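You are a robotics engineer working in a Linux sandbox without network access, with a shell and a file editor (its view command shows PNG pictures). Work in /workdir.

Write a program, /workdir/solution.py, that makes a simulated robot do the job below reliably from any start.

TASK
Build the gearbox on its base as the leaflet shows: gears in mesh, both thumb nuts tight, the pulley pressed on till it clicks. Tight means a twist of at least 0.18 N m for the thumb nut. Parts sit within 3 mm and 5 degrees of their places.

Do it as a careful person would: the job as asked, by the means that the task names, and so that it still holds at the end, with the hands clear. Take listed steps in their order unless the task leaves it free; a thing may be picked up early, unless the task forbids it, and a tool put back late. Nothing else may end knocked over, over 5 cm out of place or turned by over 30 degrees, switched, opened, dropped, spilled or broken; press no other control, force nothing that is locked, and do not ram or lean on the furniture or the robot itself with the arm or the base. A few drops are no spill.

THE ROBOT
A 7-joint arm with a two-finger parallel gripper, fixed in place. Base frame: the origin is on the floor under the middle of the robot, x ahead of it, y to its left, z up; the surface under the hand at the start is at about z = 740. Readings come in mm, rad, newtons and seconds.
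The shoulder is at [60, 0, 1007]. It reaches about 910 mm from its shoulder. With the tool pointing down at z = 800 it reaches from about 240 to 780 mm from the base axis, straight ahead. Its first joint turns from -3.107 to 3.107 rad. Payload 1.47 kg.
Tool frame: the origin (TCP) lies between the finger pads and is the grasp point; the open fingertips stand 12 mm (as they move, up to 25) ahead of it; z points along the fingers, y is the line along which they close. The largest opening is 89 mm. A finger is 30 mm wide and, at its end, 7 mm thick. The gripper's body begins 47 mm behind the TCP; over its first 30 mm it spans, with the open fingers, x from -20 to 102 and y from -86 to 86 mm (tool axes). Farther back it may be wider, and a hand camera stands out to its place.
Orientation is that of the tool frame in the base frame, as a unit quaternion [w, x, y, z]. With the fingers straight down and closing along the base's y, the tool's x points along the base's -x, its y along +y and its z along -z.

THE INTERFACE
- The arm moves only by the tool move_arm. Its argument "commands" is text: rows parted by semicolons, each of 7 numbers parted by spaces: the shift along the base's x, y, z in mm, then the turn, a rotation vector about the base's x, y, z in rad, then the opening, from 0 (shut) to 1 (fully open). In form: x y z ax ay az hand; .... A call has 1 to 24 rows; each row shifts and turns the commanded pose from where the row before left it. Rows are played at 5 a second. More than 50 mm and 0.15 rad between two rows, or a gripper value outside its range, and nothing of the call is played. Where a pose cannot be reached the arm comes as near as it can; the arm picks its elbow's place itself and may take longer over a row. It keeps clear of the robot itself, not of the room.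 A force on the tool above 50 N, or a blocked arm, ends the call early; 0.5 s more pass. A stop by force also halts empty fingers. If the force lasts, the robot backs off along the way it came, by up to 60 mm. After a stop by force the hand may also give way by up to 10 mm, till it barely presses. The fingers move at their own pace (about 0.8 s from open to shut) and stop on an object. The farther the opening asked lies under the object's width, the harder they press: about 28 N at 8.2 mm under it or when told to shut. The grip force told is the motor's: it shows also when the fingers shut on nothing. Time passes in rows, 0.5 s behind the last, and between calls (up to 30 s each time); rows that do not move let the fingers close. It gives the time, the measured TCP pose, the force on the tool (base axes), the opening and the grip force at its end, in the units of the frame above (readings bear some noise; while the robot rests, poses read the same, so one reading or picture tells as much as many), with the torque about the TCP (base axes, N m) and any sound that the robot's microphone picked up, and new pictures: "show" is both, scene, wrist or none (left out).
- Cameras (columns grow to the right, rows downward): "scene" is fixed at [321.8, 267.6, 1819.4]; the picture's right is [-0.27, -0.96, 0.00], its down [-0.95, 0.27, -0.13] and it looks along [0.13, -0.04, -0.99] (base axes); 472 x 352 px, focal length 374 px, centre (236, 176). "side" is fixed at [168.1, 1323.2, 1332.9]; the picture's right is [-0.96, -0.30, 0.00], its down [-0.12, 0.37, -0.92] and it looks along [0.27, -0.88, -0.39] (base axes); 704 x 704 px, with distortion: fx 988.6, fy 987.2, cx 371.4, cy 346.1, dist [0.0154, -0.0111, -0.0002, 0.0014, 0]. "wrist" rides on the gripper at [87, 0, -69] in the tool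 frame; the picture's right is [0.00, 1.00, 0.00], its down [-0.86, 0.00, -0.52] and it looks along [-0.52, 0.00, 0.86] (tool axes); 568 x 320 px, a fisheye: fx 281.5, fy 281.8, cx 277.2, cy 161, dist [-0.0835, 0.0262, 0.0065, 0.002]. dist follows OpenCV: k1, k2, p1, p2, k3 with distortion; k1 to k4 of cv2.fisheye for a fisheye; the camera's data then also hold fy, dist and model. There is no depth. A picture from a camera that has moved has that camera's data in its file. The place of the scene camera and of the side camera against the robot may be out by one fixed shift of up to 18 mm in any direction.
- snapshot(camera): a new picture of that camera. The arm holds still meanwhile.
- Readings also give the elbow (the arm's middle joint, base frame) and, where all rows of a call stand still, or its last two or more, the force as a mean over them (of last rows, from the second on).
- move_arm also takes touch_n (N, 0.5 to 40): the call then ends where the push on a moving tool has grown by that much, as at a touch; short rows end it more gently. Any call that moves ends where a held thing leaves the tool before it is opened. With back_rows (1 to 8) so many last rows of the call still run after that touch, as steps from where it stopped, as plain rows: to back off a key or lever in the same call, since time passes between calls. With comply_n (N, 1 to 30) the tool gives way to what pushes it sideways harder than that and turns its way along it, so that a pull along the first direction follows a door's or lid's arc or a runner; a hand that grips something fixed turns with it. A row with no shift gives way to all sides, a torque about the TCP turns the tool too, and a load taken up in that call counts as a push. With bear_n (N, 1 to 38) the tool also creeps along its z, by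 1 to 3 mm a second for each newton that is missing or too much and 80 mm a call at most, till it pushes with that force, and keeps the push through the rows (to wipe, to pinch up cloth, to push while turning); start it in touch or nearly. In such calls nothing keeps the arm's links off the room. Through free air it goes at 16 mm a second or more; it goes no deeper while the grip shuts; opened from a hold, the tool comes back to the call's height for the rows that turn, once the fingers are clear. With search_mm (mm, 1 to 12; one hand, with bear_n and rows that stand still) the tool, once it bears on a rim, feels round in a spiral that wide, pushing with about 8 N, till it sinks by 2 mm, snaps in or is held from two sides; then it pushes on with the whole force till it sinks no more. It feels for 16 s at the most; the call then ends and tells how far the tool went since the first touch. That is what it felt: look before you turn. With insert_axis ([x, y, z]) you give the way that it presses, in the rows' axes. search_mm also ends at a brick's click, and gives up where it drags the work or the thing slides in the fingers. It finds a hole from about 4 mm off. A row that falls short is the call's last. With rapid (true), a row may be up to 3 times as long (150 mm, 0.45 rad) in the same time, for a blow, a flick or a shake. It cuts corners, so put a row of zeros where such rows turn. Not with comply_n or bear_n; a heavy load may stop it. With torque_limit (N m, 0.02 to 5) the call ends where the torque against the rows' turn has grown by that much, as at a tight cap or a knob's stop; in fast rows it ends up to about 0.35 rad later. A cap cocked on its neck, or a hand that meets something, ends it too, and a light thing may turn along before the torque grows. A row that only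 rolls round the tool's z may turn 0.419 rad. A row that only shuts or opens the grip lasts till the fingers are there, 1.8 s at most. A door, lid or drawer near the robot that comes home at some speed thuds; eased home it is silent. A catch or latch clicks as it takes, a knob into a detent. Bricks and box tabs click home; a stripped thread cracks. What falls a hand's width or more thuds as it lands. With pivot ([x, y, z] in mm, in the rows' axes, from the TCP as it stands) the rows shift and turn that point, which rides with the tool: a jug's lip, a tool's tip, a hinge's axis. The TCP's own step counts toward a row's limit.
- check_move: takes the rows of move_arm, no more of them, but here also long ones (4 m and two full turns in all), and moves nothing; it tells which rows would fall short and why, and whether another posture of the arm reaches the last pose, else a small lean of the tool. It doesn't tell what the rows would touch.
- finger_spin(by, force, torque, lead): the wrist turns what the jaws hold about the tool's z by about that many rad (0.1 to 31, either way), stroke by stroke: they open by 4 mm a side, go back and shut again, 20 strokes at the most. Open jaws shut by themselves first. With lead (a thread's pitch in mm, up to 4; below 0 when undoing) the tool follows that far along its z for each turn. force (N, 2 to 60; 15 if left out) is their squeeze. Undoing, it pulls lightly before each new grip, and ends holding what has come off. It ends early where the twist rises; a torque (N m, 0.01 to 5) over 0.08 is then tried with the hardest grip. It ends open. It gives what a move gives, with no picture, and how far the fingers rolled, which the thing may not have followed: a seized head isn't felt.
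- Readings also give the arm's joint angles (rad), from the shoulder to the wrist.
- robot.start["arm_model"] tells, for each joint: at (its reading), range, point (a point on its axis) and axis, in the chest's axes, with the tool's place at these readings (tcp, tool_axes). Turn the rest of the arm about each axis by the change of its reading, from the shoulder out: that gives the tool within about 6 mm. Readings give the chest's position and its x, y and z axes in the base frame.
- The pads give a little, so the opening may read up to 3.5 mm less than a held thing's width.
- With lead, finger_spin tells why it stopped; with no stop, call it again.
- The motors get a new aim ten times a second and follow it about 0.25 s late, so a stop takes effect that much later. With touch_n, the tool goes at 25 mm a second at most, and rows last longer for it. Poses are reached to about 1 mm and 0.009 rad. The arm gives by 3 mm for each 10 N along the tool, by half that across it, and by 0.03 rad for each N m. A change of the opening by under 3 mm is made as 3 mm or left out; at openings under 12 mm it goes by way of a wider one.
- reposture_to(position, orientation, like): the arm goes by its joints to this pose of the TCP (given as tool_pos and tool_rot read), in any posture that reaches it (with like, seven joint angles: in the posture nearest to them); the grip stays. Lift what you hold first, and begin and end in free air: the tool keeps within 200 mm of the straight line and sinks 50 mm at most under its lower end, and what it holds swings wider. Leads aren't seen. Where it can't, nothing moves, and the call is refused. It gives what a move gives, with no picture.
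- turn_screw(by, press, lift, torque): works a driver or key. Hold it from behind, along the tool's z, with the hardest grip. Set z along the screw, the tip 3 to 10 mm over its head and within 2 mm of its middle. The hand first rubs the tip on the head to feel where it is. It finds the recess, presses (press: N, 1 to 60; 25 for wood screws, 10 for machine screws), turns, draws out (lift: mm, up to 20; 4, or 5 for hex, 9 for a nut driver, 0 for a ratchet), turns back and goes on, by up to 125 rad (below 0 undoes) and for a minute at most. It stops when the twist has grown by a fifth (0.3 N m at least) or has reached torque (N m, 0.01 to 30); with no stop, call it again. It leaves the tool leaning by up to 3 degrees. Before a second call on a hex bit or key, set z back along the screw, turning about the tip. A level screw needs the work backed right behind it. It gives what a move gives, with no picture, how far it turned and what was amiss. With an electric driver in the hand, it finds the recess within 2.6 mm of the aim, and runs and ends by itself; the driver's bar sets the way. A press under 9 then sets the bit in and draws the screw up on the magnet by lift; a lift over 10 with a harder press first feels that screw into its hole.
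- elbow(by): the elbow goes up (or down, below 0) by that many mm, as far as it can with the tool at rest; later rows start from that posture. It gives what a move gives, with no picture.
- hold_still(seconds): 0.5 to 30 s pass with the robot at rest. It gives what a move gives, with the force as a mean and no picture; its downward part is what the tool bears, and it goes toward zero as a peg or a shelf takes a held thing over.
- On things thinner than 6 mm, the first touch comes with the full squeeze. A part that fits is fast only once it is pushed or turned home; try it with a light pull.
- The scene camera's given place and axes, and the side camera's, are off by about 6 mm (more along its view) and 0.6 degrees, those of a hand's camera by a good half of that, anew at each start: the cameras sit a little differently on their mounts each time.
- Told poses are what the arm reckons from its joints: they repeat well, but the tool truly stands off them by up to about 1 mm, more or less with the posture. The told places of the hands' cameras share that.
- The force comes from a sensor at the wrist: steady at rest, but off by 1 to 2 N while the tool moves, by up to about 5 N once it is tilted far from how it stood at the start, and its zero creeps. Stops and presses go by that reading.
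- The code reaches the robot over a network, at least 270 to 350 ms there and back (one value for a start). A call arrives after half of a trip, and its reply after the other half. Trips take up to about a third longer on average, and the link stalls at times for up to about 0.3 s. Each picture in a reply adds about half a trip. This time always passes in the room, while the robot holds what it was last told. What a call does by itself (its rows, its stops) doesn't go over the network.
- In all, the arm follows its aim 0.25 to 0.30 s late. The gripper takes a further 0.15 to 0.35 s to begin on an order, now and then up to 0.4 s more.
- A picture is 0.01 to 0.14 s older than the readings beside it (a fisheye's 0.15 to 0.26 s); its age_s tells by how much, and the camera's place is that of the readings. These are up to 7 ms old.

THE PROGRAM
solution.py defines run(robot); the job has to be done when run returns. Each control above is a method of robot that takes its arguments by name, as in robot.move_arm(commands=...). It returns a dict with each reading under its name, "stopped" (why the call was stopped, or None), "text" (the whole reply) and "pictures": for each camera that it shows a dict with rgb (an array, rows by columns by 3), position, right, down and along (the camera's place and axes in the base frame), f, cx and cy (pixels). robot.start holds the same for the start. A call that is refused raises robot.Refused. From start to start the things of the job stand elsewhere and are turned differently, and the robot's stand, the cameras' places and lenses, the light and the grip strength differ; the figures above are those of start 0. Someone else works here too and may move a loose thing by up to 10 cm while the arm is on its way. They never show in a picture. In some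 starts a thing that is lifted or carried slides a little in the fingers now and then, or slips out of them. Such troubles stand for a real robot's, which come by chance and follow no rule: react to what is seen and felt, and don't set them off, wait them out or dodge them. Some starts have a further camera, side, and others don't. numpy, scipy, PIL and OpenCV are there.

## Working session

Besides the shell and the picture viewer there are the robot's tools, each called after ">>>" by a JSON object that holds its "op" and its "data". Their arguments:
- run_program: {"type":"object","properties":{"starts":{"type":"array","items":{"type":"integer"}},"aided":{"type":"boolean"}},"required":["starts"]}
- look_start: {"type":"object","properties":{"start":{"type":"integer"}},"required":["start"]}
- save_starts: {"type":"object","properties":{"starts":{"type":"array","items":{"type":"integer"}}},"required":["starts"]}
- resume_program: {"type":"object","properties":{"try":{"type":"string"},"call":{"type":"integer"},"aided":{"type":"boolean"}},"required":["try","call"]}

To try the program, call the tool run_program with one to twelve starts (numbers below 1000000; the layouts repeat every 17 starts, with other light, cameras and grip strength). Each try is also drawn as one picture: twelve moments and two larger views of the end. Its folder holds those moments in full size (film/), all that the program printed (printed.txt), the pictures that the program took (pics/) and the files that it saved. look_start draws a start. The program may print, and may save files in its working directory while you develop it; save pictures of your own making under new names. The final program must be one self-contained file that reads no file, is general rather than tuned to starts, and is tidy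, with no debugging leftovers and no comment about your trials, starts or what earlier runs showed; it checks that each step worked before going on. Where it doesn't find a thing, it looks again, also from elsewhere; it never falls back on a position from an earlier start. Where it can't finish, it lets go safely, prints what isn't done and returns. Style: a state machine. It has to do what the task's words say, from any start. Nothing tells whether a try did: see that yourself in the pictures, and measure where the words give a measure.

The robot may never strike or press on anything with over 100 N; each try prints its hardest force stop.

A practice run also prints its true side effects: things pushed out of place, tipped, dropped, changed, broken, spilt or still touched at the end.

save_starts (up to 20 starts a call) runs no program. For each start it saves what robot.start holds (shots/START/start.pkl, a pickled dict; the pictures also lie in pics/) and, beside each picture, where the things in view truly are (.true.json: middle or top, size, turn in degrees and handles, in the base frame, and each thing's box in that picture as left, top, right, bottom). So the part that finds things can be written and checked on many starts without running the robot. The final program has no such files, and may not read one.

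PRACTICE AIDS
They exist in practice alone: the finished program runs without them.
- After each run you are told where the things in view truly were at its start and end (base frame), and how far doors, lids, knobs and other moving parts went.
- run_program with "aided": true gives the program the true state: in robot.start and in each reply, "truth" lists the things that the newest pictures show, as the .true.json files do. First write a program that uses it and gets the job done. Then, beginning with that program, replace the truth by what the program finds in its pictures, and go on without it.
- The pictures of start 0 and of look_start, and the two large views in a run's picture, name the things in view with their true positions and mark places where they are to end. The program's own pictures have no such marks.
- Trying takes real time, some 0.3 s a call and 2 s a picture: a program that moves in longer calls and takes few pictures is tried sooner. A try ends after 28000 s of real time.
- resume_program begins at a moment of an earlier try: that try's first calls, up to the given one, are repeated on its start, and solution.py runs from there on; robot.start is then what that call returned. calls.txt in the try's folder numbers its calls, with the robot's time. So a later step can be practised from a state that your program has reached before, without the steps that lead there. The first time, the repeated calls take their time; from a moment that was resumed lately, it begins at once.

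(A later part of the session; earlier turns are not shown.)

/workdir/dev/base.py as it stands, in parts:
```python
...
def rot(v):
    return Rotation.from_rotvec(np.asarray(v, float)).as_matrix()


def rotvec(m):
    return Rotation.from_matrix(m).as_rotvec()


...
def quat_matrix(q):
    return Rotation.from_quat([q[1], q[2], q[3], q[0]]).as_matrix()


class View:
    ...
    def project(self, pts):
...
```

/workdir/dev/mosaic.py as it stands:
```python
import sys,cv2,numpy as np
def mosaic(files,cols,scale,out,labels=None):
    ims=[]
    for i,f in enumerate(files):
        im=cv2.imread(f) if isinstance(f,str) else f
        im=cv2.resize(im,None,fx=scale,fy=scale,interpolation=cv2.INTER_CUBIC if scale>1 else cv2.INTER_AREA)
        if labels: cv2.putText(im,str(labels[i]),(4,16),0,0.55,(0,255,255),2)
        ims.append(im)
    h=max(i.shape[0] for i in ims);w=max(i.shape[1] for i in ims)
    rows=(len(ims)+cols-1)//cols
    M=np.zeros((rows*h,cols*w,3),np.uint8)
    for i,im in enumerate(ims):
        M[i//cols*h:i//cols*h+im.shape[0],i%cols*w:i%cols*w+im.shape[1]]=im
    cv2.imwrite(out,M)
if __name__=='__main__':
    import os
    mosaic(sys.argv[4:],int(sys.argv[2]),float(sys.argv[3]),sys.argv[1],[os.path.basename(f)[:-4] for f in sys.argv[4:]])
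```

View /workdir/view/a.png

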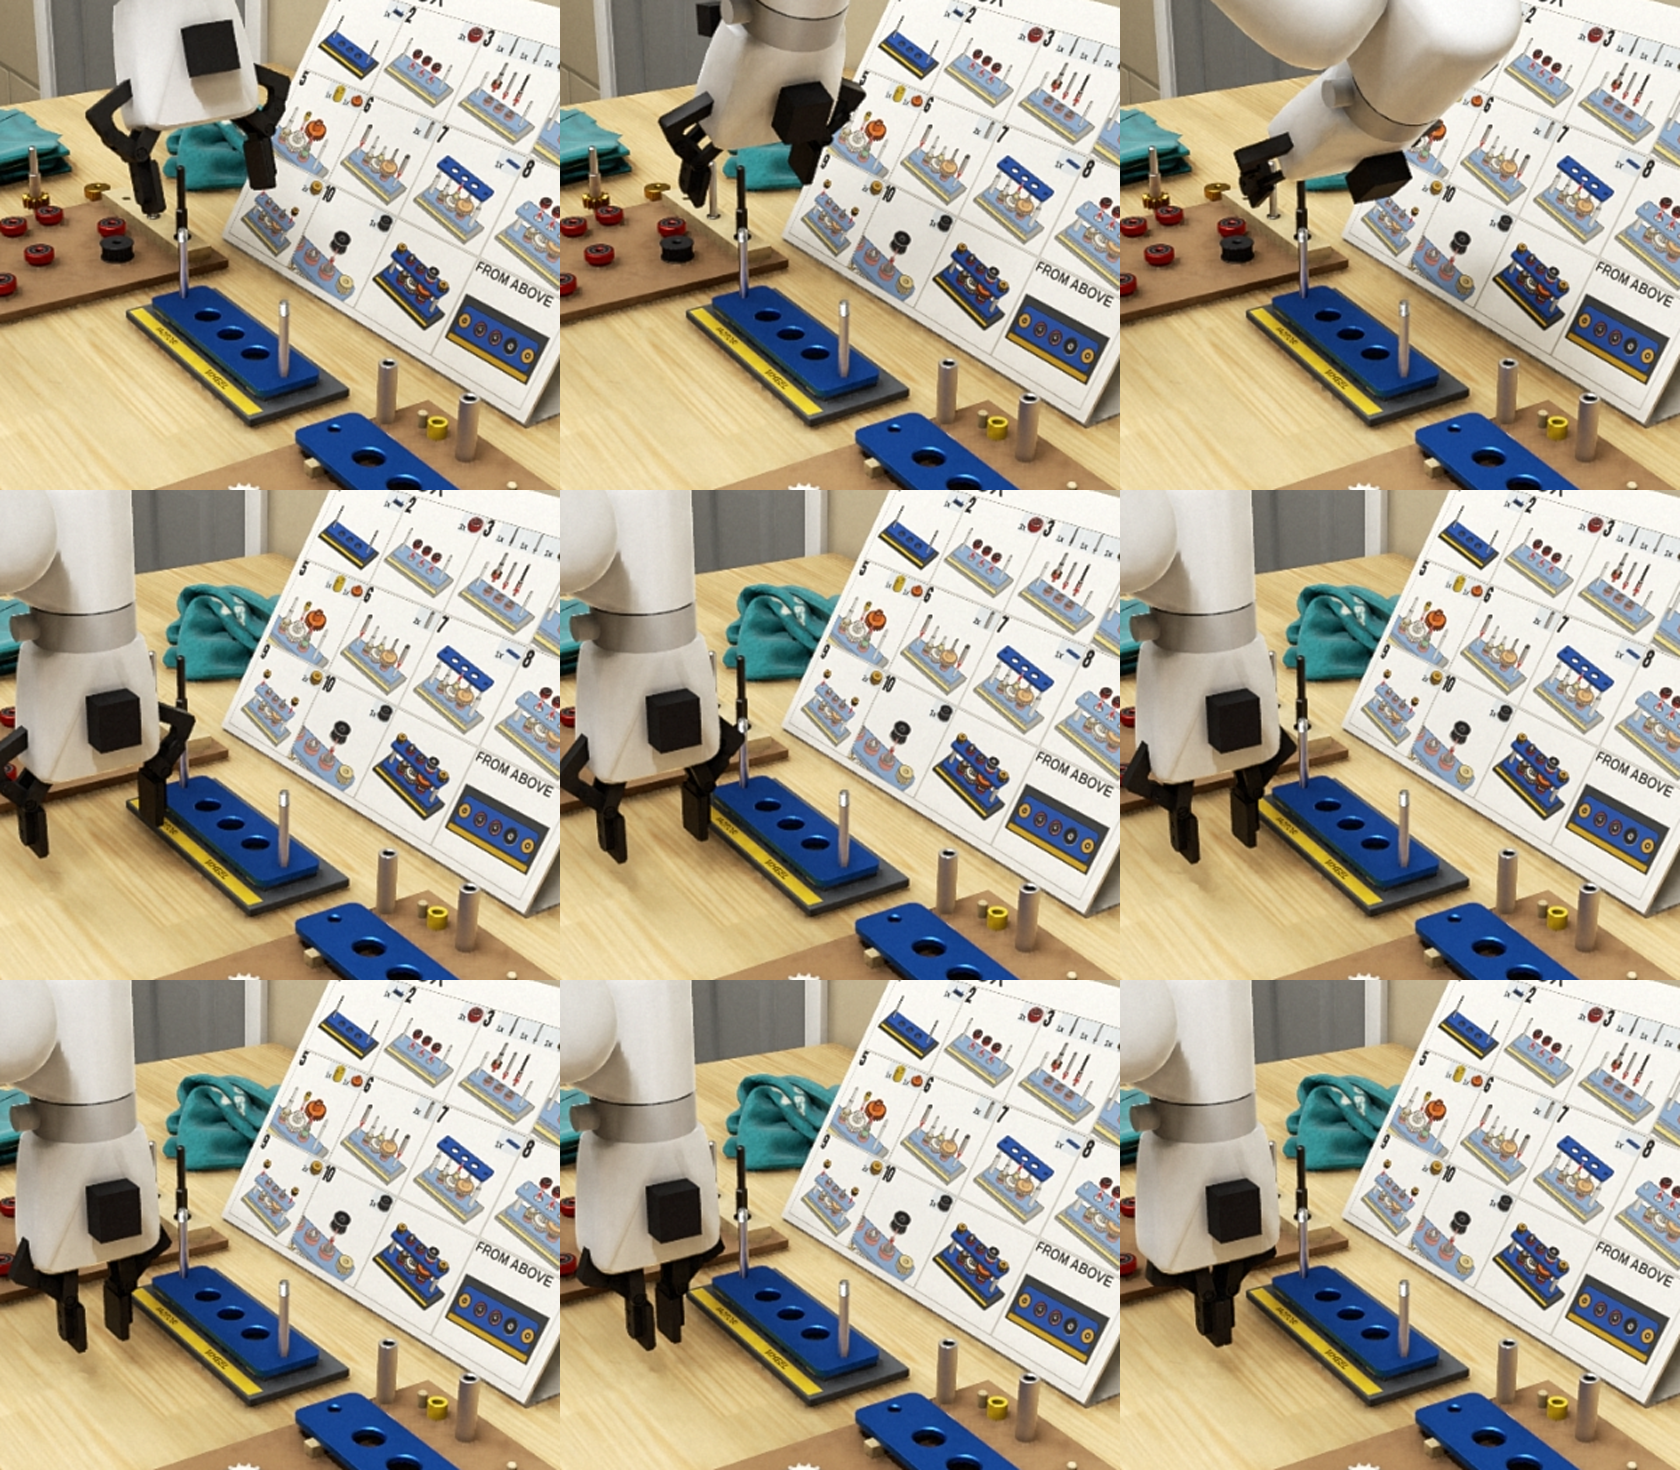

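View /workdir/view/b.png

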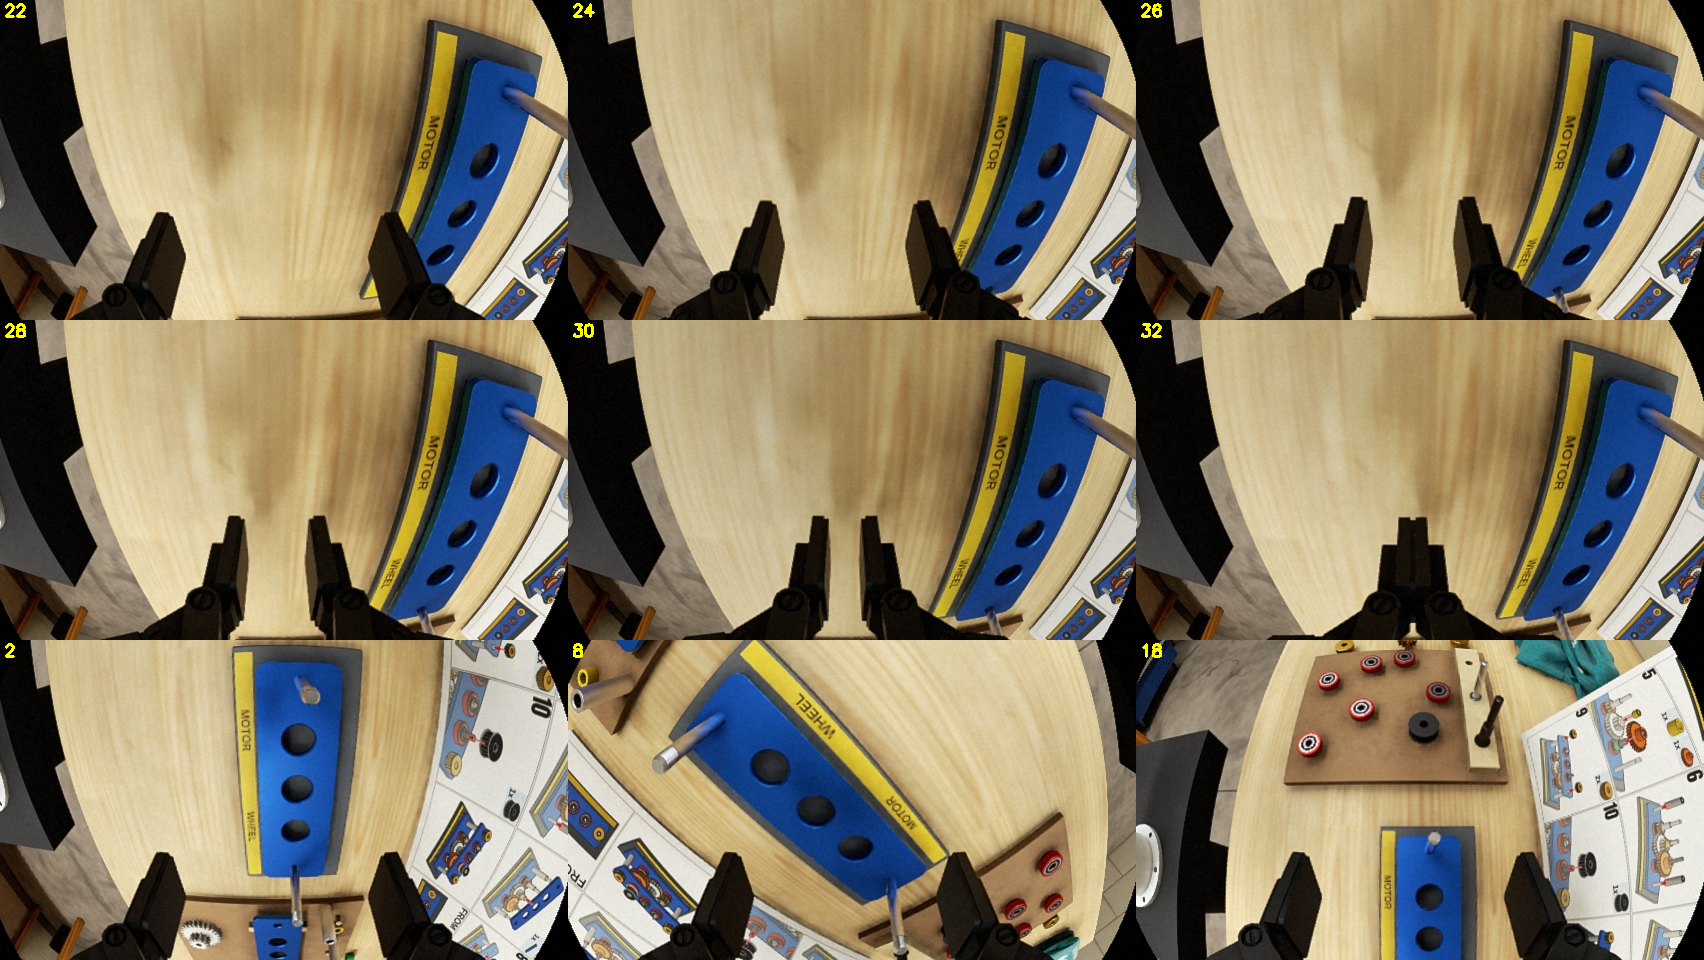

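```bash
cd /workdir && python3 - <<'E'
import sys; sys.path.insert(0,'dev')
from mosaic import *
from base import *
import pickle
L=pickle.load(open('runs/003_start16/log.pkl','rb'))
P={'bearing':[360,160,757],'pulley':[480,175,760],'nut':[372,352,748],'pinion':[463,331,782],'plain':[542,220,792],'hex':[542,160,800],'double':[393,-305,763],'narrow':[543,-224,757],'wide':[584,-340,749],'output':[466,-436,752]}
ims=[];lab=[]
def crop(i,p,h=56):
    v=View(L[i]['pictures']['wrist']);c=v.project(np.array(p,float))
    ims.append(cv2.resize(cv2.getRectSubPix(v.rgb[...,::-1].copy(),(2*h,2*h),tuple(np.round(c)+.5)),(336,336),interpolation=cv2.INTER_CUBIC));lab.append(i)
for i in (78,80,84,90,92,96,97,102,108,109,115,133,135,139,141):
    crop(i,P[L[i]['tag']],72 if i in(96,97,102,108,109,115,139,141) else 48)
crop(78,P['pulley'],40);crop(90,P['pinion'],72);crop(127,[542,-256,778],72);crop(90,[418,280,757],48);crop(127,P['narrow'],40)
mosaic(ims,5,1,'view/a.png',lab)
E
```

```text
(no output)
```

View /workdir/view/a.png

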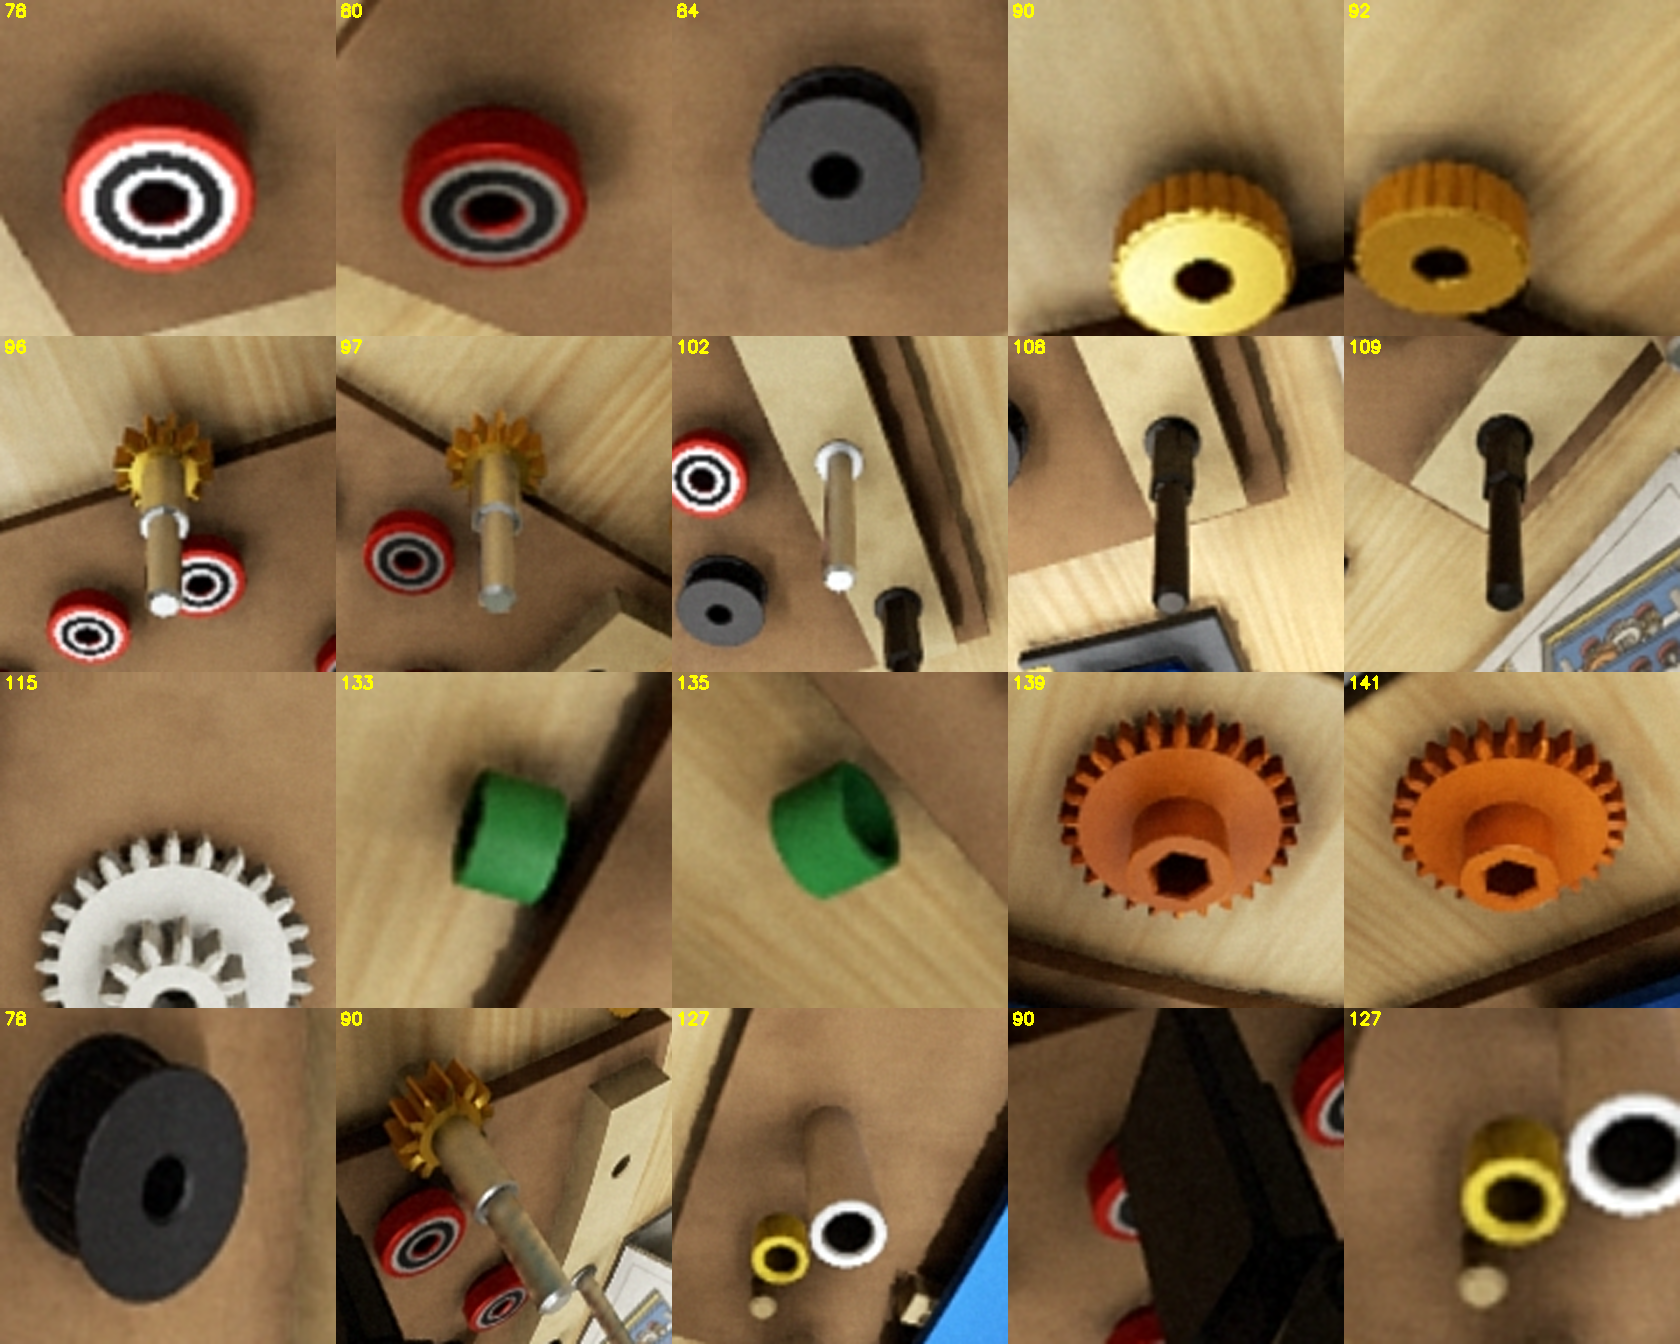

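```bash
cd /workdir && cat > dev/cal0.py <<'E'
import sys; sys.path.insert(0,'/workdir/dev')
from mosaic import *
from base import *
import pickle, copy
from scipy.optimize import least_squares
np.set_printoptions(precision=3,suppress=True,linewidth=200)
L=pickle.load(open('/workdir/runs/003_start16/log.pkl','rb'))
def rect(v,c,z,hx,hy,s=3):
    X,Y=np.meshgrid(np.arange(-hx*s,hx*s+1)/s,np.arange(-hy*s,hy*s+1)/s,indexing='ij')
    px=v.project(np.stack([X+c[0],Y+c[1],X*0+z],-1)).astype(np.float32)
    return cv2.remap(v.rgb[...,::-1].copy(),px[...,0],px[...,1],cv2.INTER_CUBIC)
def corr(p,m):
    v=View(p); v.pos=v.pos+m[:3]@v.axes; v.axes=rot(m[3:])@v.axes; return v
if __name__=='__main__':
    ids=[1,2,3,4,5,6,7,8,9,10,11,12,14,16,18,22]
    # planar patch matching between rectified views of the label, then bundle adjustment
    m=np.zeros(6); z=746.0
    pts=np.array([[435,y,z] for y in (-116,-68,-56,8,22,76)],float)
    ims=[rect(corr(L[i]['pictures']['wrist'],m),[470,-20],746,55,115) for i in (4,2,7,1)]
    for im in ims:
        for k in range(0,im.shape[1],30): cv2.line(im,(k+15,0),(k+15,6),(0,0,255))
        for k in range(0,im.shape[0],30): cv2.line(im,(0,k+15),(6,k+15),(0,0,255))
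    mosaic(ims,2,1,'/workdir/view/a.png')
    for i in ids[:6]:
        r=L[i];R=quat_matrix(r['tool_rot']);v=View(r['pictures']['wrist']);print(R.T@(v.pos-r['tool_pos']),(v.axes@R)[2],(v.axes@R)[0])
E
python3 dev/cal0.py
```

```text
[ 86.904  -1.22  -68.755] [-0.519  0.001  0.855] [-0.001  1.    -0.002]
[ 86.198  -0.838 -68.698] [-0.517  0.001  0.856] [-0.001  1.    -0.002]
[ 85.754  -0.226 -68.534] [-0.517  0.     0.856] [-0.001  1.    -0.001]
[ 85.901   0.49  -68.901] [-0.516 -0.     0.857] [-0.001  1.    -0.   ]
[ 86.146   0.732 -68.768] [-0.515 -0.001  0.857] [0.001 1.    0.001]
[ 87.196   0.831 -68.781] [-0.517 -0.     0.856] [-0.  1.  0.]
```

View /workdir/view/a.png

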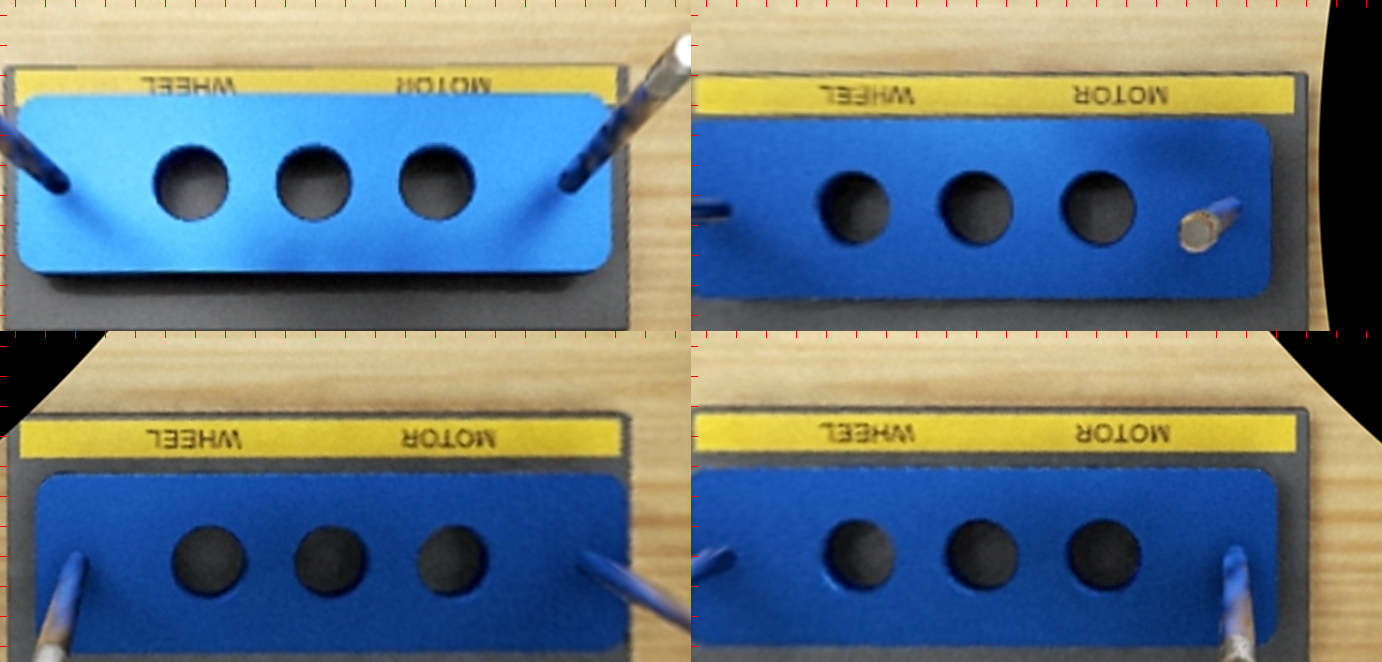

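```bash
cd /workdir && python3 - <<'E'
import sys; sys.path.insert(0,'dev')
from cal0 import *
W=[r for r in L if 'wrist' in (r.get('pictures') or {})]
A=[];b=[];Ms=[]
for r in W:
    R=quat_matrix(r['tool_rot']);v=View(r['pictures']['wrist']);Ms.append(v.axes@R)
M=Rotation.from_matrix(np.array(Ms)).mean().as_matrix();print(M.round(5).tolist())
print('rot scatter',np.array([rotvec(m@M.T) for m in Ms]).std(0)*1000)
for r in W:
    v=View(r['pictures']['wrist']);R=v.axes.T@M
    A.append(np.hstack([R,np.eye(3)]));b.append(v.pos-r['tool_pos'])
A=np.vstack(A);b=np.hstack(b);x=np.linalg.lstsq(A,b,rcond=None)[0];print(x);res=(b-A@x).reshape(-1,3);print(res.std(0));print(res[::4])
print('rot err vs cmd',np.array([rotvec(View(r['pictures']['wrist']).axes.T@M@r['cmdR'].T) for r in W])[::5]*1000)
print('pos err',np.array([r['tool_pos']-r['cmd'] for r in W[21:]]).std(0))
E
```

```text
[[-0.0008, 1.0, -0.00041], [-0.85584, -0.0009, -0.51724], [-0.51724, -6e-05, 0.85584]]
rot scatter [1.045 1.167 1.099]
[ 86.679   0.018 -69.552  -0.713  -0.43   -0.802]
[0.152 0.187 0.131]
[[-0.208 -0.232  0.184]
 [-0.056  0.173 -0.198]
 [-0.124  0.161 -0.042]
 [-0.23  -0.129 -0.152]
 [ 0.164 -0.057 -0.039]
 [ 0.164 -0.054 -0.043]
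 [-0.007 -0.05   0.003]
 [ 0.064 -0.233  0.271]
 [ 0.212  0.37   0.05 ]
 [-0.105  0.077 -0.088]
 [-0.053  0.164  0.16 ]
 [ 0.116 -0.236 -0.047]
 [-0.033  0.157 -0.074]
 [ 0.36   0.233 -0.103]]
rot err vs cmd [[-0.72   2.05   1.791]
 [-1.369 -4.869  2.099]
 [-1.334 -2.116  0.799]
 [-0.16  -1.579  1.779]
 [-0.075 -1.622  1.805]
 [ 1.603  0.284  4.494]
 [ 3.804 -1.298  4.149]
 [ 1.439  4.458  3.309]
 [-7.186  1.638 11.033]
 [-7.752 -5.063  2.66 ]
 [-9.604  2.637  3.868]]
pos err [0.324 0.313 0.367]
```

```bash
cd /workdir && mkdir -p src && cat > src/p1_geometry.py <<'E'
"""Builds the gearbox of the leaflet with the wrist camera and the wrist force sensor.

Lengths are in mm, angles in rad, forces in N. A tool pose is a TCP position, a heading (the
compass direction of the camera side of the hand) and a pitch (0 with the fingers straight down).
"""
import itertools
import math
from dataclasses import dataclass, field, replace

import cv2
import numpy as np
from scipy.spatial.transform import Rotation

# ---------------------------------------------------------------- geometry

UP = np.array([0.0, 0.0, 1.0])
DEG = math.pi / 180
TABLE_Z = 740.0


def vec(*values):
    return np.array(values, float)


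def norm(v):
    return np.linalg.norm(v, axis=-1)


def unit(v):
    return v / (np.linalg.norm(v, axis=-1, keepdims=True) + 1e-12)


def rot(rotation_vector):
    return Rotation.from_rotvec(rotation_vector).as_matrix()


def rotvec(matrix):
    return Rotation.from_matrix(matrix).as_rotvec()


def wrap(angle, period=2 * math.pi):
    return (angle + period / 2) % period - period / 2


def compass(angle):
    """Level unit vectors at these angles from the x axis."""
    return np.stack([np.cos(angle), np.sin(angle), np.zeros_like(angle, float)], -1)


def bearing_of(v):
    return math.atan2(v[1], v[0])


def swing(a, b):
    """The shortest rotation that takes the direction a to the direction b."""
    axis = np.cross(a, b)
    if norm(axis) < 1e-9:
        axis = 1e-9 * np.cross(a, (1.0, 0.1, 0.0))
    return rot(axis / norm(axis) * math.atan2(norm(axis), a @ b))


def grid(*ranges):
    return np.stack(np.meshgrid(*ranges, indexing="ij"), -1).reshape(-1, len(ranges)).astype(float)


@dataclass(frozen=True, eq=False)
class Frame:
    """A rigid pose: an origin, and axes as columns."""
    p: np.ndarray
    R: np.ndarray = field(default_factory=lambda: np.eye(3))

    def out(self, local):
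        return np.asarray(local, float) @ self.R.T + self.p

    def into(self, world):
        return (np.asarray(world, float) - self.p) @ self.R

    def __matmul__(self, other):
        return Frame(self.out(other.p), self.R @ other.R)

    def inverse(self):
        return Frame(-self.p @ self.R, self.R.T)

    def moved(self, shift=(0, 0, 0), turn=(0, 0, 0)):
        return Frame(self.p + shift, rot(turn) @ self.R)

    @property
    def axis(self):
        return self.R[:, 2]

    @property
    def tilt(self):
        return math.acos(np.clip(self.R[2, 2], -1, 1))

    @property
    def yaw(self):
        return bearing_of(self.R[:, 0])


# ---------------------------------------------------------------- the hand and its camera

FULL_OPENING = 88.8
CAMERA_PITCH = 0.5436
NOMINAL_MOUNT = Frame(vec(86.7, 0, -69.3), rot((0, -CAMERA_PITCH, 0)) @ rot((0, 0, math.pi / 2)))


def tool_axes(heading, pitch=0.0):
    x = math.cos(pitch) * compass(heading) + math.sin(pitch) * UP
    z = math.sin(pitch) * compass(heading) - math.cos(pitch) * UP
    return np.column_stack([x, np.cross(z, x), z])


def tip_reach(opening):
    """How far the fingertips, which swing on 55 mm links, stand ahead of the TCP."""
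    return math.sqrt(55.0 ** 2 - (opening / 2 - 9.0) ** 2) - 29.9


def finger_boxes(opening):
    """One finger as boxes (low corner, high corner) in the tool frame; the other is its mirror."""
    pad, tip = opening / 2, tip_reach(opening)
    return np.array([[(-16, pad, tip - 18), (16, pad + 6.5, tip)],
                     [(-16, pad, tip - 40), (16, pad + 12, tip - 18)],
                     [(-16, pad, tip - 60), (16, pad + 19, tip - 40)],
                     [(-14, pad + 8, tip - 90), (14, pad + 42, tip - 54)]])


def corners(box):
    return grid(*np.transpose(box))


class View:
    """A wrist picture with its fisheye model, its pose and the pixels that the fingers leave free."""

    def __init__(self, picture, tool, opening, mount):
        self.image = np.asarray(picture["rgb"], np.float32)
        self.smooth = cv2.GaussianBlur(self.image, (0, 0), 0.6)
        self.focal = vec(picture["f"], picture["fy"])
        self.centre = vec(picture["cx"], picture["cy"])
        self.dist = np.asarray(picture["dist"], float)
        self.tool, self.camera = tool, tool @ mount
        self.colours = None
        self.size = self.image.shape[:2]
        self.rays = self._rays(grid(np.arange(self.size[0]), np.arange(self.size[1]))[:, ::-1]).reshape(*self.size, 3)
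        fingers = [tool.out(corners(box) * (1, side, 1)) for box in finger_boxes(opening) for side in (-1, 1)]
        self.free = ~self.silhouette(fingers, grow=2) & (self.rays[..., 2] > math.cos(1.05))

    def project(self, points):
        q = self.camera.into(points)
        off_axis = np.hypot(q[..., 0], q[..., 1]) + 1e-9
        angle = np.arctan2(off_axis, q[..., 2])
        return q[..., :2] * (angle * self._stretch(angle) / off_axis)[..., None] * self.focal + self.centre

    def _stretch(self, angle):
        k, s = self.dist, np.minimum(angle, 1.4) ** 2
        return 1 + s * (k[0] + s * (k[1] + s * (k[2] + s * k[3])))

    def _rays(self, pixels):
        xy = (np.asarray(pixels, float) - self.centre) / self.focal
        radius = angle = norm(xy) + 1e-9
        for _ in range(5):
            angle = radius / self._stretch(angle)
        return np.concatenate([xy * (np.sin(angle) / radius)[..., None], np.cos(angle)[..., None]], -1)

    def ray(self, pixels):
        return self._rays(pixels) @ self.camera.R.T

    def on_level(self, pixels, z):
        ray = self.ray(pixels)
        return self.camera.p + ray * ((z - self.camera.p[2]) / np.minimum(ray[..., 2], -0.05))[..., None]

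    def silhouette(self, solids, grow=0):
        """The pixels covered by these convex point sets."""
        mask = np.zeros(self.size, np.uint8)
        for solid in solids:
            hull = cv2.convexHull(np.round(self.project(solid) * 16).astype(np.int32))
            cv2.fillConvexPoly(mask, hull, 1, shift=4)
        return cv2.dilate(mask, np.ones((2 * grow + 1,) * 2, np.uint8)) > 0

    def lookup(self, mask, pixels):
        """The mask's values at these pixels; zero beyond the picture."""
        column, row = np.moveaxis(np.round(pixels).astype(int), -1, 0)
        inside = (row >= 2) & (row < self.size[0] - 2) & (column >= 2) & (column < self.size[1] - 2)
        return mask[row * inside, column * inside] * inside

    def sees(self, points):
        return self.lookup(self.free, self.project(points))

    def sample(self, pixels):
        """Colours at a two-dimensional array of pixels."""
        return cv2.remap(self.smooth, pixels.astype(np.float32), None, cv2.INTER_CUBIC, borderMode=cv2.BORDER_REPLICATE)


# ---------------------------------------------------------------- fitting outlines to pictures

def match_edges(view, points, tangents, blur):
    """Looks across each model edge for a picture edge within about `blur` pixels.

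    Gives for each point its sensitivity (pixels across the edge per mm of motion), the pixels it is
    off by and a weight from 0 to 1 for how clear the edge is.
    """
    across = unit(np.cross(points - view.camera.p, tangents))
    pixels, ahead, aside = view.project(np.stack([points, points + 0.1 * tangents, points + 0.1 * across]))
    along = unit(ahead - pixels)
    normal = along[:, ::-1] * (1, -1)
    sensitivity = across * (10 * np.sum((aside - pixels) * normal, 1))[:, None]
    steps = np.arange(-math.ceil(5 * blur) - 3, math.ceil(5 * blur) + 4) / 2
    line = pixels[:, None] + steps[:, None] * normal[:, None]
    left, right = (view.sample(line + side * along[:, None]) for side in (-0.5, 0.5))
    profile = (left + right) / 2
    strength = norm(profile[:, 2:] - profile[:, :-2])
    strength = np.maximum(strength - 0.7 * norm(left - right)[:, 1:-1], 0)
    before, peak, after = strength[:, :-2], strength[:, 1:-1], strength[:, 2:]
    place = steps[2:-2] + 0.25 * (after - before) / np.maximum(2 * peak - before - after, 1e-3)
    floor = 3 + 0.04 * norm(profile[:, 2:-2])
    clear = ((peak >= before) & (peak > after)) * peak ** 2 / (peak ** 2 + floor ** 2)
    vote = clear * np.exp(-0.5 * np.minimum((place / blur) ** 2, 50))
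    best = np.arange(len(points)), np.argmax(vote * np.sqrt(peak), 1)
    return sensitivity, np.where(vote[best] > 0, place[best], 0), vote[best]


def visible_outline(shape, pose, view):
    points, tangents = shape.outline(pose.into(view.camera.p))
    points, tangents = pose.out(points), tangents @ pose.R.T
    seen = view.sees(points)
    return points[seen], tangents[seen]


def fit_pose(shape, pose, views, freedom, blurs=(3, 2.2, 1.5, 1, 0.8, 0.8)):
    """Moves the pose till the shape's outline lies on the pictures' edges.

    The columns of `freedom` are the allowed motions (shift, turn), each as large as it is likely to
    be. Gives the pose and the share of the outline that found an edge.
    """
    amount, score = np.zeros(freedom.shape[1]), 0.0
    for blur in blurs:
        rows, offsets, weights = [], [], []
        for view in views:
            points, tangents = visible_outline(shape, pose, view)
            if len(points):
                sensitivity, offset, weight = match_edges(view, points, tangents, blur)
                rows.append(np.hstack([sensitivity, np.cross(points - pose.p, sensitivity)]) @ freedom)
                offsets.append(offset)
                weights.append(weight)
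        if not rows:
            return pose, 0.0
        rows, offsets, weights = np.vstack(rows), np.hstack(offsets), np.hstack(weights)
        step = np.linalg.solve(rows.T * weights @ rows + np.eye(len(amount)), rows.T @ (weights * offsets) - amount)
        amount += step
        pose = pose.moved(*np.split(freedom @ step, 2))
        score = weights.sum() / (len(weights) + 5)
    return pose, score


def freedoms(shifts=(), turns=()):
    return np.array([np.r_[s, 0, 0, 0] for s in shifts] + [np.r_[0, 0, 0, t] for t in turns], float).T


def circle(radius, height, centre=(0, 0), spacing=2.0):
    angles = np.linspace(0, 2 * math.pi, max(16, int(2 * math.pi * radius / spacing)), endpoint=False)
    return radius * compass(angles) + (*centre, height), compass(angles + math.pi / 2)


def segment(a, b, spacing=2.0):
    a, b = vec(*a), vec(*b)
    count = max(1, int(norm(b - a) / spacing))
    return a + np.outer((np.arange(count) + 0.5) / count, b - a), np.tile(unit(b - a), (count, 1))


def rectangle(x0, x1, y0, y1, height, corner=1.0, spacing=3.0):
    return ([segment((x, y0 + corner, height), (x, y1 - corner, height), spacing) for x in (x0, x1)]
            + [segment((x0 + corner, y, height), (x1 - corner, y, height), spacing / 2) for y in (y0, y1)])


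def joined(edges):
    return tuple(np.vstack(side) for side in zip(*edges))

E
cat > dev/load.py <<'E'
import sys,glob,pickle,time,json
sys.path.insert(0,'/workdir/dev')
from mosaic import mosaic
exec(compile(''.join(open(f).read() for f in sorted(glob.glob('/workdir/src/p*.py'))),'SRC','exec'))
np.set_printoptions(precision=2,suppress=True,linewidth=200)
def mkview(r,mount=NOMINAL_MOUNT):
    p=r['pictures']['wrist']
    C=Rotation.from_matrix(np.array([p['right'],p['down'],p['along']]).T).as_matrix()
    return View(p,Frame(vec(*r['tool_pos']),C@NOMINAL_MOUNT.R.T),r['opening'],mount)
def overlay(v,sets,centre=None,h=60,s=3):
    im=np.clip(v.image,0,255).astype(np.uint8)[...,::-1].copy()
    if centre is None: o=np.zeros(2); 
    else:
        c=np.round(v.project(vec(*centre))).astype(int); c=np.clip(c,-100,700);o=c-h
        im=cv2.copyMakeBorder(im,400,600,400,400,cv2.BORDER_CONSTANT)[o[1]+400:o[1]+400+2*h,o[0]+400:o[0]+400+2*h]
    im=cv2.resize(im,None,fx=s,fy=s,interpolation=cv2.INTER_CUBIC)
    for k,P in enumerate(sets):
        if len(P):
            for q in (v.project(P)-o+.5)*s-.5:
                if abs(q).max()<5000: cv2.circle(im,(int(round(q[0])),int(round(q[1]))),1 if s>2 else 0,[(0,255,0),(255,0,255),(255,255,0)][k%3],-1)
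    return im
E
cat > dev/cal1.py <<'E'
from load import *
L=pickle.load(open('/workdir/runs/003_start16/log.pkl','rb'))
ids=[1,2,3,4,5,6,7,8,9,10,11,12,14,16,18,22]
names='hr pitch hx hy sx0 sx1 sy sz'.split()
q=vec(11.3,38,28,93,-46,-33,100,-8)
def model(q,cam):
    hr,pitch,hx,hy,sx0,sx1,sy,sz=q
    E=[]
    for y in(-1,0,1):
        P,T=circle(11.3,0,spacing=1.5);E.append((P*hr/11.3+(0,y*pitch,0),T))
    P,T=joined(rectangle(-28,28,-93,93,0,9));E.append((P*(hx/28,hy/93,1),T))
    P,T=joined(rectangle(0,13,-100,100,0));E.append((P*((sx1-sx0)/13,sy/100,1)+(sx0,0,sz),T))
    return joined(E)+(np.hstack([[i]*len(e[0]) for i,e in enumerate(E)]),)
def calib(ids,q,freeq=True):
    mount=NOMINAL_MOUNT;pose=Frame(vec(470,-20,754))
    V=[mkview(L[i]) for i in ids]
    for blur in (6,5,4,3,2,1.5,1,.8,.8,.8):
        J=[];o=[];w=[];G=[]
        for v in V:
            v.camera=v.tool@mount;cam=pose.into(v.camera.p)
            P0,T,g=model(q,cam)
            hit=P0+(cam-P0)*((0-P0[:,2])/(cam[2]-P0[:,2]))[:,None]
            k=v.sees(pose.out(P0))&~((g==4)&(abs(hit[:,0])<29.5)&(abs(hit[:,1])<95))
            P=pose.out(P0[k]);S,off,ww=match_edges(v,P,T[k]@pose.R.T,blur)
            dq=np.array([np.sum(S*((model(q+np.eye(len(q))[i],cam)[0]-P0)[k]@pose.R.T),1) for i in range(len(q))]).T*(blur<3)*freeq
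            J.append(np.hstack([S,np.cross(P-pose.p,S),-S@v.tool.R,-np.cross(P-v.camera.p,S)@v.tool.R,dq]));o.append(off);w.append(ww);G.append(g[k])
        per=[np.sqrt((a**2*b).sum()/b.sum()) for a,b in zip(o,w)]
        J=np.vstack(J);o=np.hstack(o);w=np.hstack(w);G=np.hstack(G)
        d=np.linalg.solve(J.T*w@J+np.eye(J.shape[1])*1,J.T@(w*o))
        pose=pose.moved(d[:3],d[3:6]);mount=mount.moved(d[6:9],d[9:12]);q=q+d[12:]
    print(pose.p,rotvec(pose.R)*1e3,'mount',mount.p-NOMINAL_MOUNT.p,rotvec(mount.R@NOMINAL_MOUNT.R.T)*1e3,'tip',mount.into(vec(0,0,25)),dict(zip(names,q.round(2).tolist())) if freeq else '')
    print('  ',np.array(per),np.array([np.sqrt((o**2*w)[G==k].sum()/w[G==k].sum()) for k in range(5)]),w.mean())
    return mount,pose,q,V
mount,pose,q,V=calib(ids,q)
pickle.dump((mount.p,mount.R),open('/workdir/dev/mount16.pkl','wb'))
for s in ([1,4,7,9,11],[2,6,10,12],[1,3,5,7],[8,9,10,11,12]): calib(s,q,False)
ims=[]
for v in (V[1],V[3],V[7],V[10]):
    v.image[~v.free]+=50
    ims.append(overlay(v,[pose.out(model(q,None)[0])]+[pose.out(circle(4,72,(0,y))[0]) for y in(-80,80)],s=1.6))
mosaic(ims,2,1,'/workdir/view/a.png')
E
cd dev && python3 cal1.py
```

```text
[469.2  -18.27 754.05] [ -14.4  -174.26    1.47] mount [ 5.75 -0.47 -1.28] [ -5.22 -13.8   -2.32] tip [ -0.24  27.89 130.02] {'hr': 10.75, 'pitch': 38.09, 'hx': 27.67, 'hy': 92.26, 'sx0': -45.22, 'sx1': -30.55, 'sy': 97.77, 'sz': -7.09}
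   [0.35 0.44 0.51 0.74 0.62 0.55 0.47 0.45 0.58 0.63 0.48 0.42 0.45 0.42 0.44 0.42] [0.73 0.7  0.71 0.46 0.37] 0.2611609594244645
[468.96 -17.57 752.56] [ -26.26 -142.76   56.09] mount [ 4.25 -5.65 -1.08] [ -6.52  -3.93 -58.15] tip [ -0.26  28.13 128.89] 
   [0.41 0.69 0.39 0.55 0.5 ] [0.61 0.61 0.58 0.5  0.33] 0.2704675973497582
[468.87 -19.   753.75] [ -35.68 -154.38  -84.22] mount [ 5.33  3.6  -0.14] [-19.53 -17.38  76.89] tip [  1.56  27.76 128.95] 
   [0.56 0.63 0.56 0.41] [0.8  0.71 0.87 0.5  0.34] 0.2521438445994305
[469.04 -17.72 753.65] [ -20.94 -171.49  -16.1 ] mount [ 9.26  0.69 -0.79] [ -7.71 -27.94  14.85] tip [ -0.03  29.27 131.89] 
   [0.38 0.45 0.65 0.42] [0.63 0.6  0.65 0.47 0.26] 0.30386235355888036
[469.79 -18.65 753.67] [ -25.19 -117.36  -18.52] mount [ 4.29  0.05 -0.78] [-11.05 -10.32  12.7 ] tip [  0.04  27.37 128.72] 
   [0.46 0.6  0.54 0.57 0.47] [0.68 0.75 0.8  0.5  0.4 ] 0.2639820718355871
```

View /workdir/view/a.png

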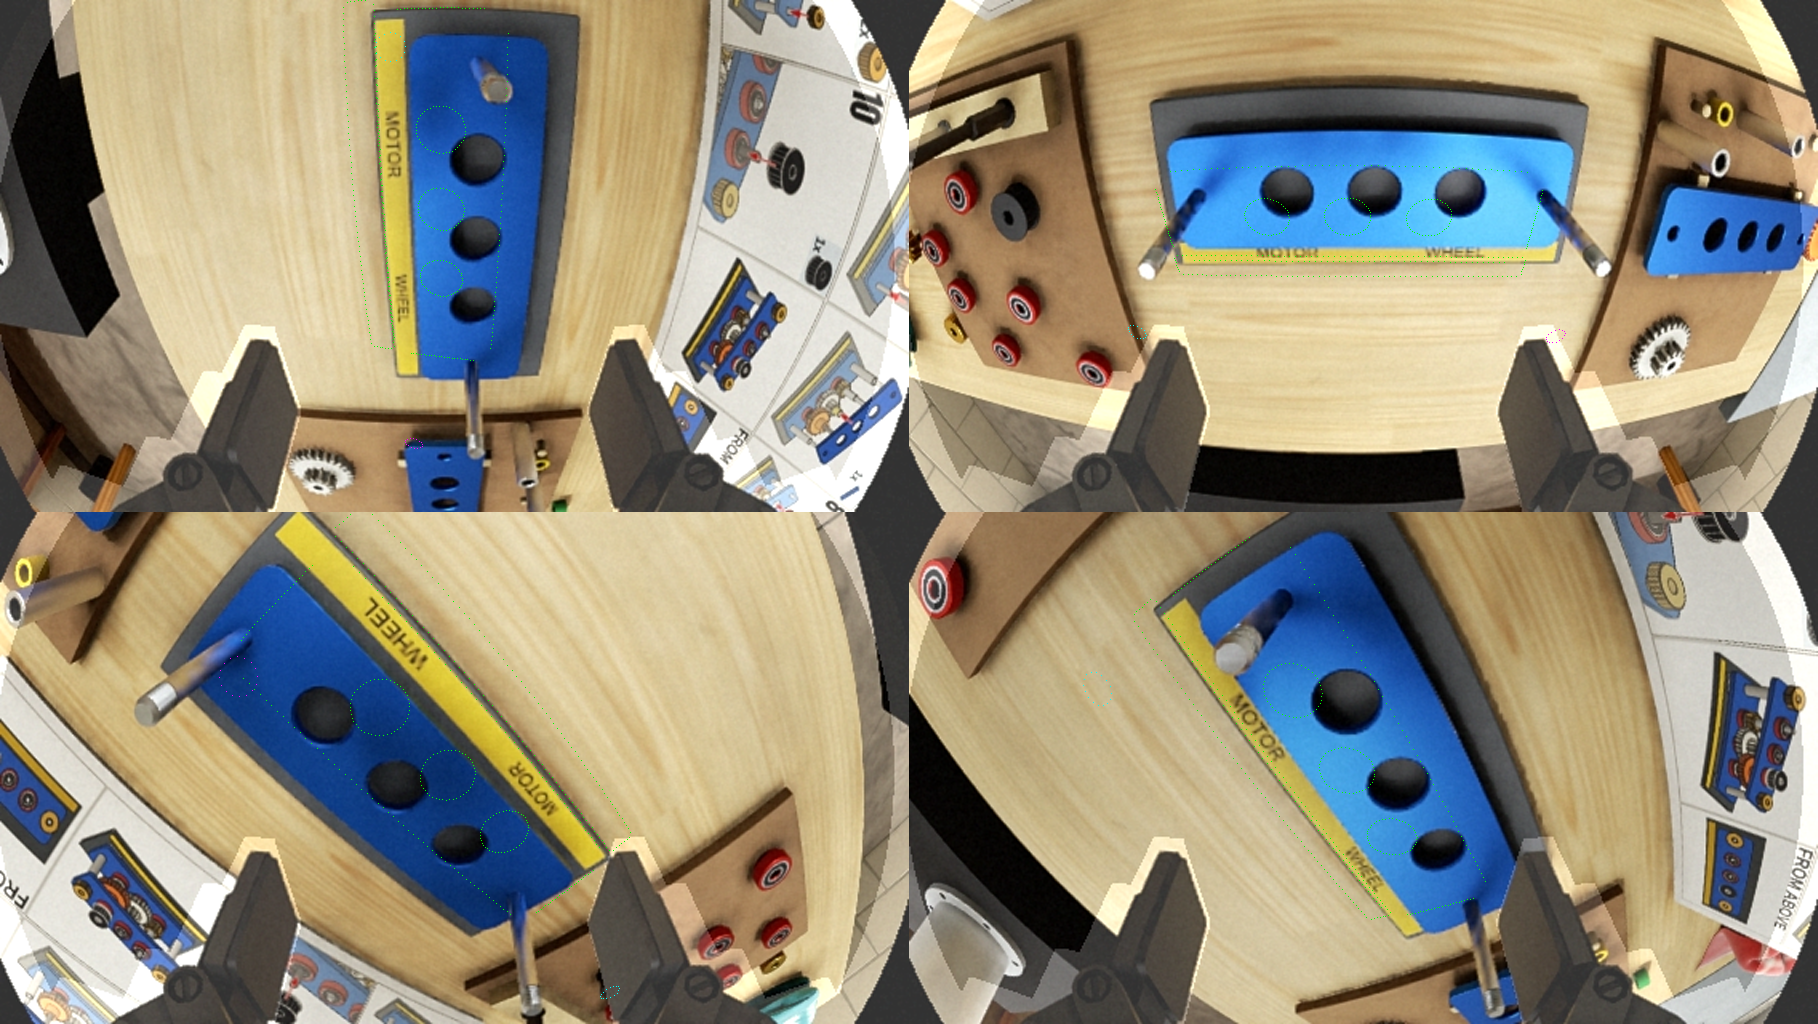

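```bash
cd /workdir/dev && sed -i 's/vec(470,-20,754)/vec(483,-30,754)/; s/-46,-33,100,-8/-43,-30,100,-8/' cal1.py && python3 cal1.py
```

```text
[484.97 -30.11 762.02] [-0.56 -2.77  1.39] mount [ 4.11 -0.04 -3.2 ] [-2.97 -4.15 -2.07] tip [ -0.44  26.75 130.53] {'hr': 11.93, 'pitch': 38.46, 'hx': 27.97, 'hy': 92.8, 'sx0': -42.97, 'sx1': -30.66, 'sy': 100.12, 'sz': -11.67}
   [0.37 0.35 0.26 0.31 0.29 0.34 0.4  0.36 0.33 0.36 0.27 0.39 0.4  0.34 0.3  0.34] [0.42 0.42 0.41 0.33 0.25] 0.8229589679388226
[484.8  -30.37 756.96] [ -0.73  -0.14 -17.22] mount [4.06 1.41 1.76] [-4.27 -4.02 16.02] tip [ -0.36  29.32 126.26] 
   [0.35 0.33 0.42 0.31 0.24] [0.38 0.4  0.4  0.33 0.26] 0.8319136177644894
[485.59 -29.19 757.51] [-1.5  -3.36 64.44] mount [ 4.58 -5.82  1.79] [ -3.4   -8.12 -65.3 ] tip [ -0.44  29.39 126.73] 
   [0.37 0.36 0.28 0.37] [0.45 0.48 0.44 0.31 0.25] 0.803448051906404
[485.21 -29.78 756.86] [ 1.36 -2.83 24.37] mount [ 4.01 -1.31  1.94] [  0.13  -3.97 -23.29] tip [ -0.79  29.37 126.08] 
   [0.36 0.25 0.27 0.36] [0.37 0.39 0.39 0.31 0.23] 0.8372388343820063
[484.84 -30.25 756.15] [ -0.57  -2.83 -13.73] mount [4.4  1.31 2.87] [-1.91 -6.18 11.72] tip [ -0.42  29.91 125.56] 
   [0.33 0.31 0.31 0.28 0.36] [0.41 0.45 0.43 0.28 0.19] 0.8288753316194468
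```

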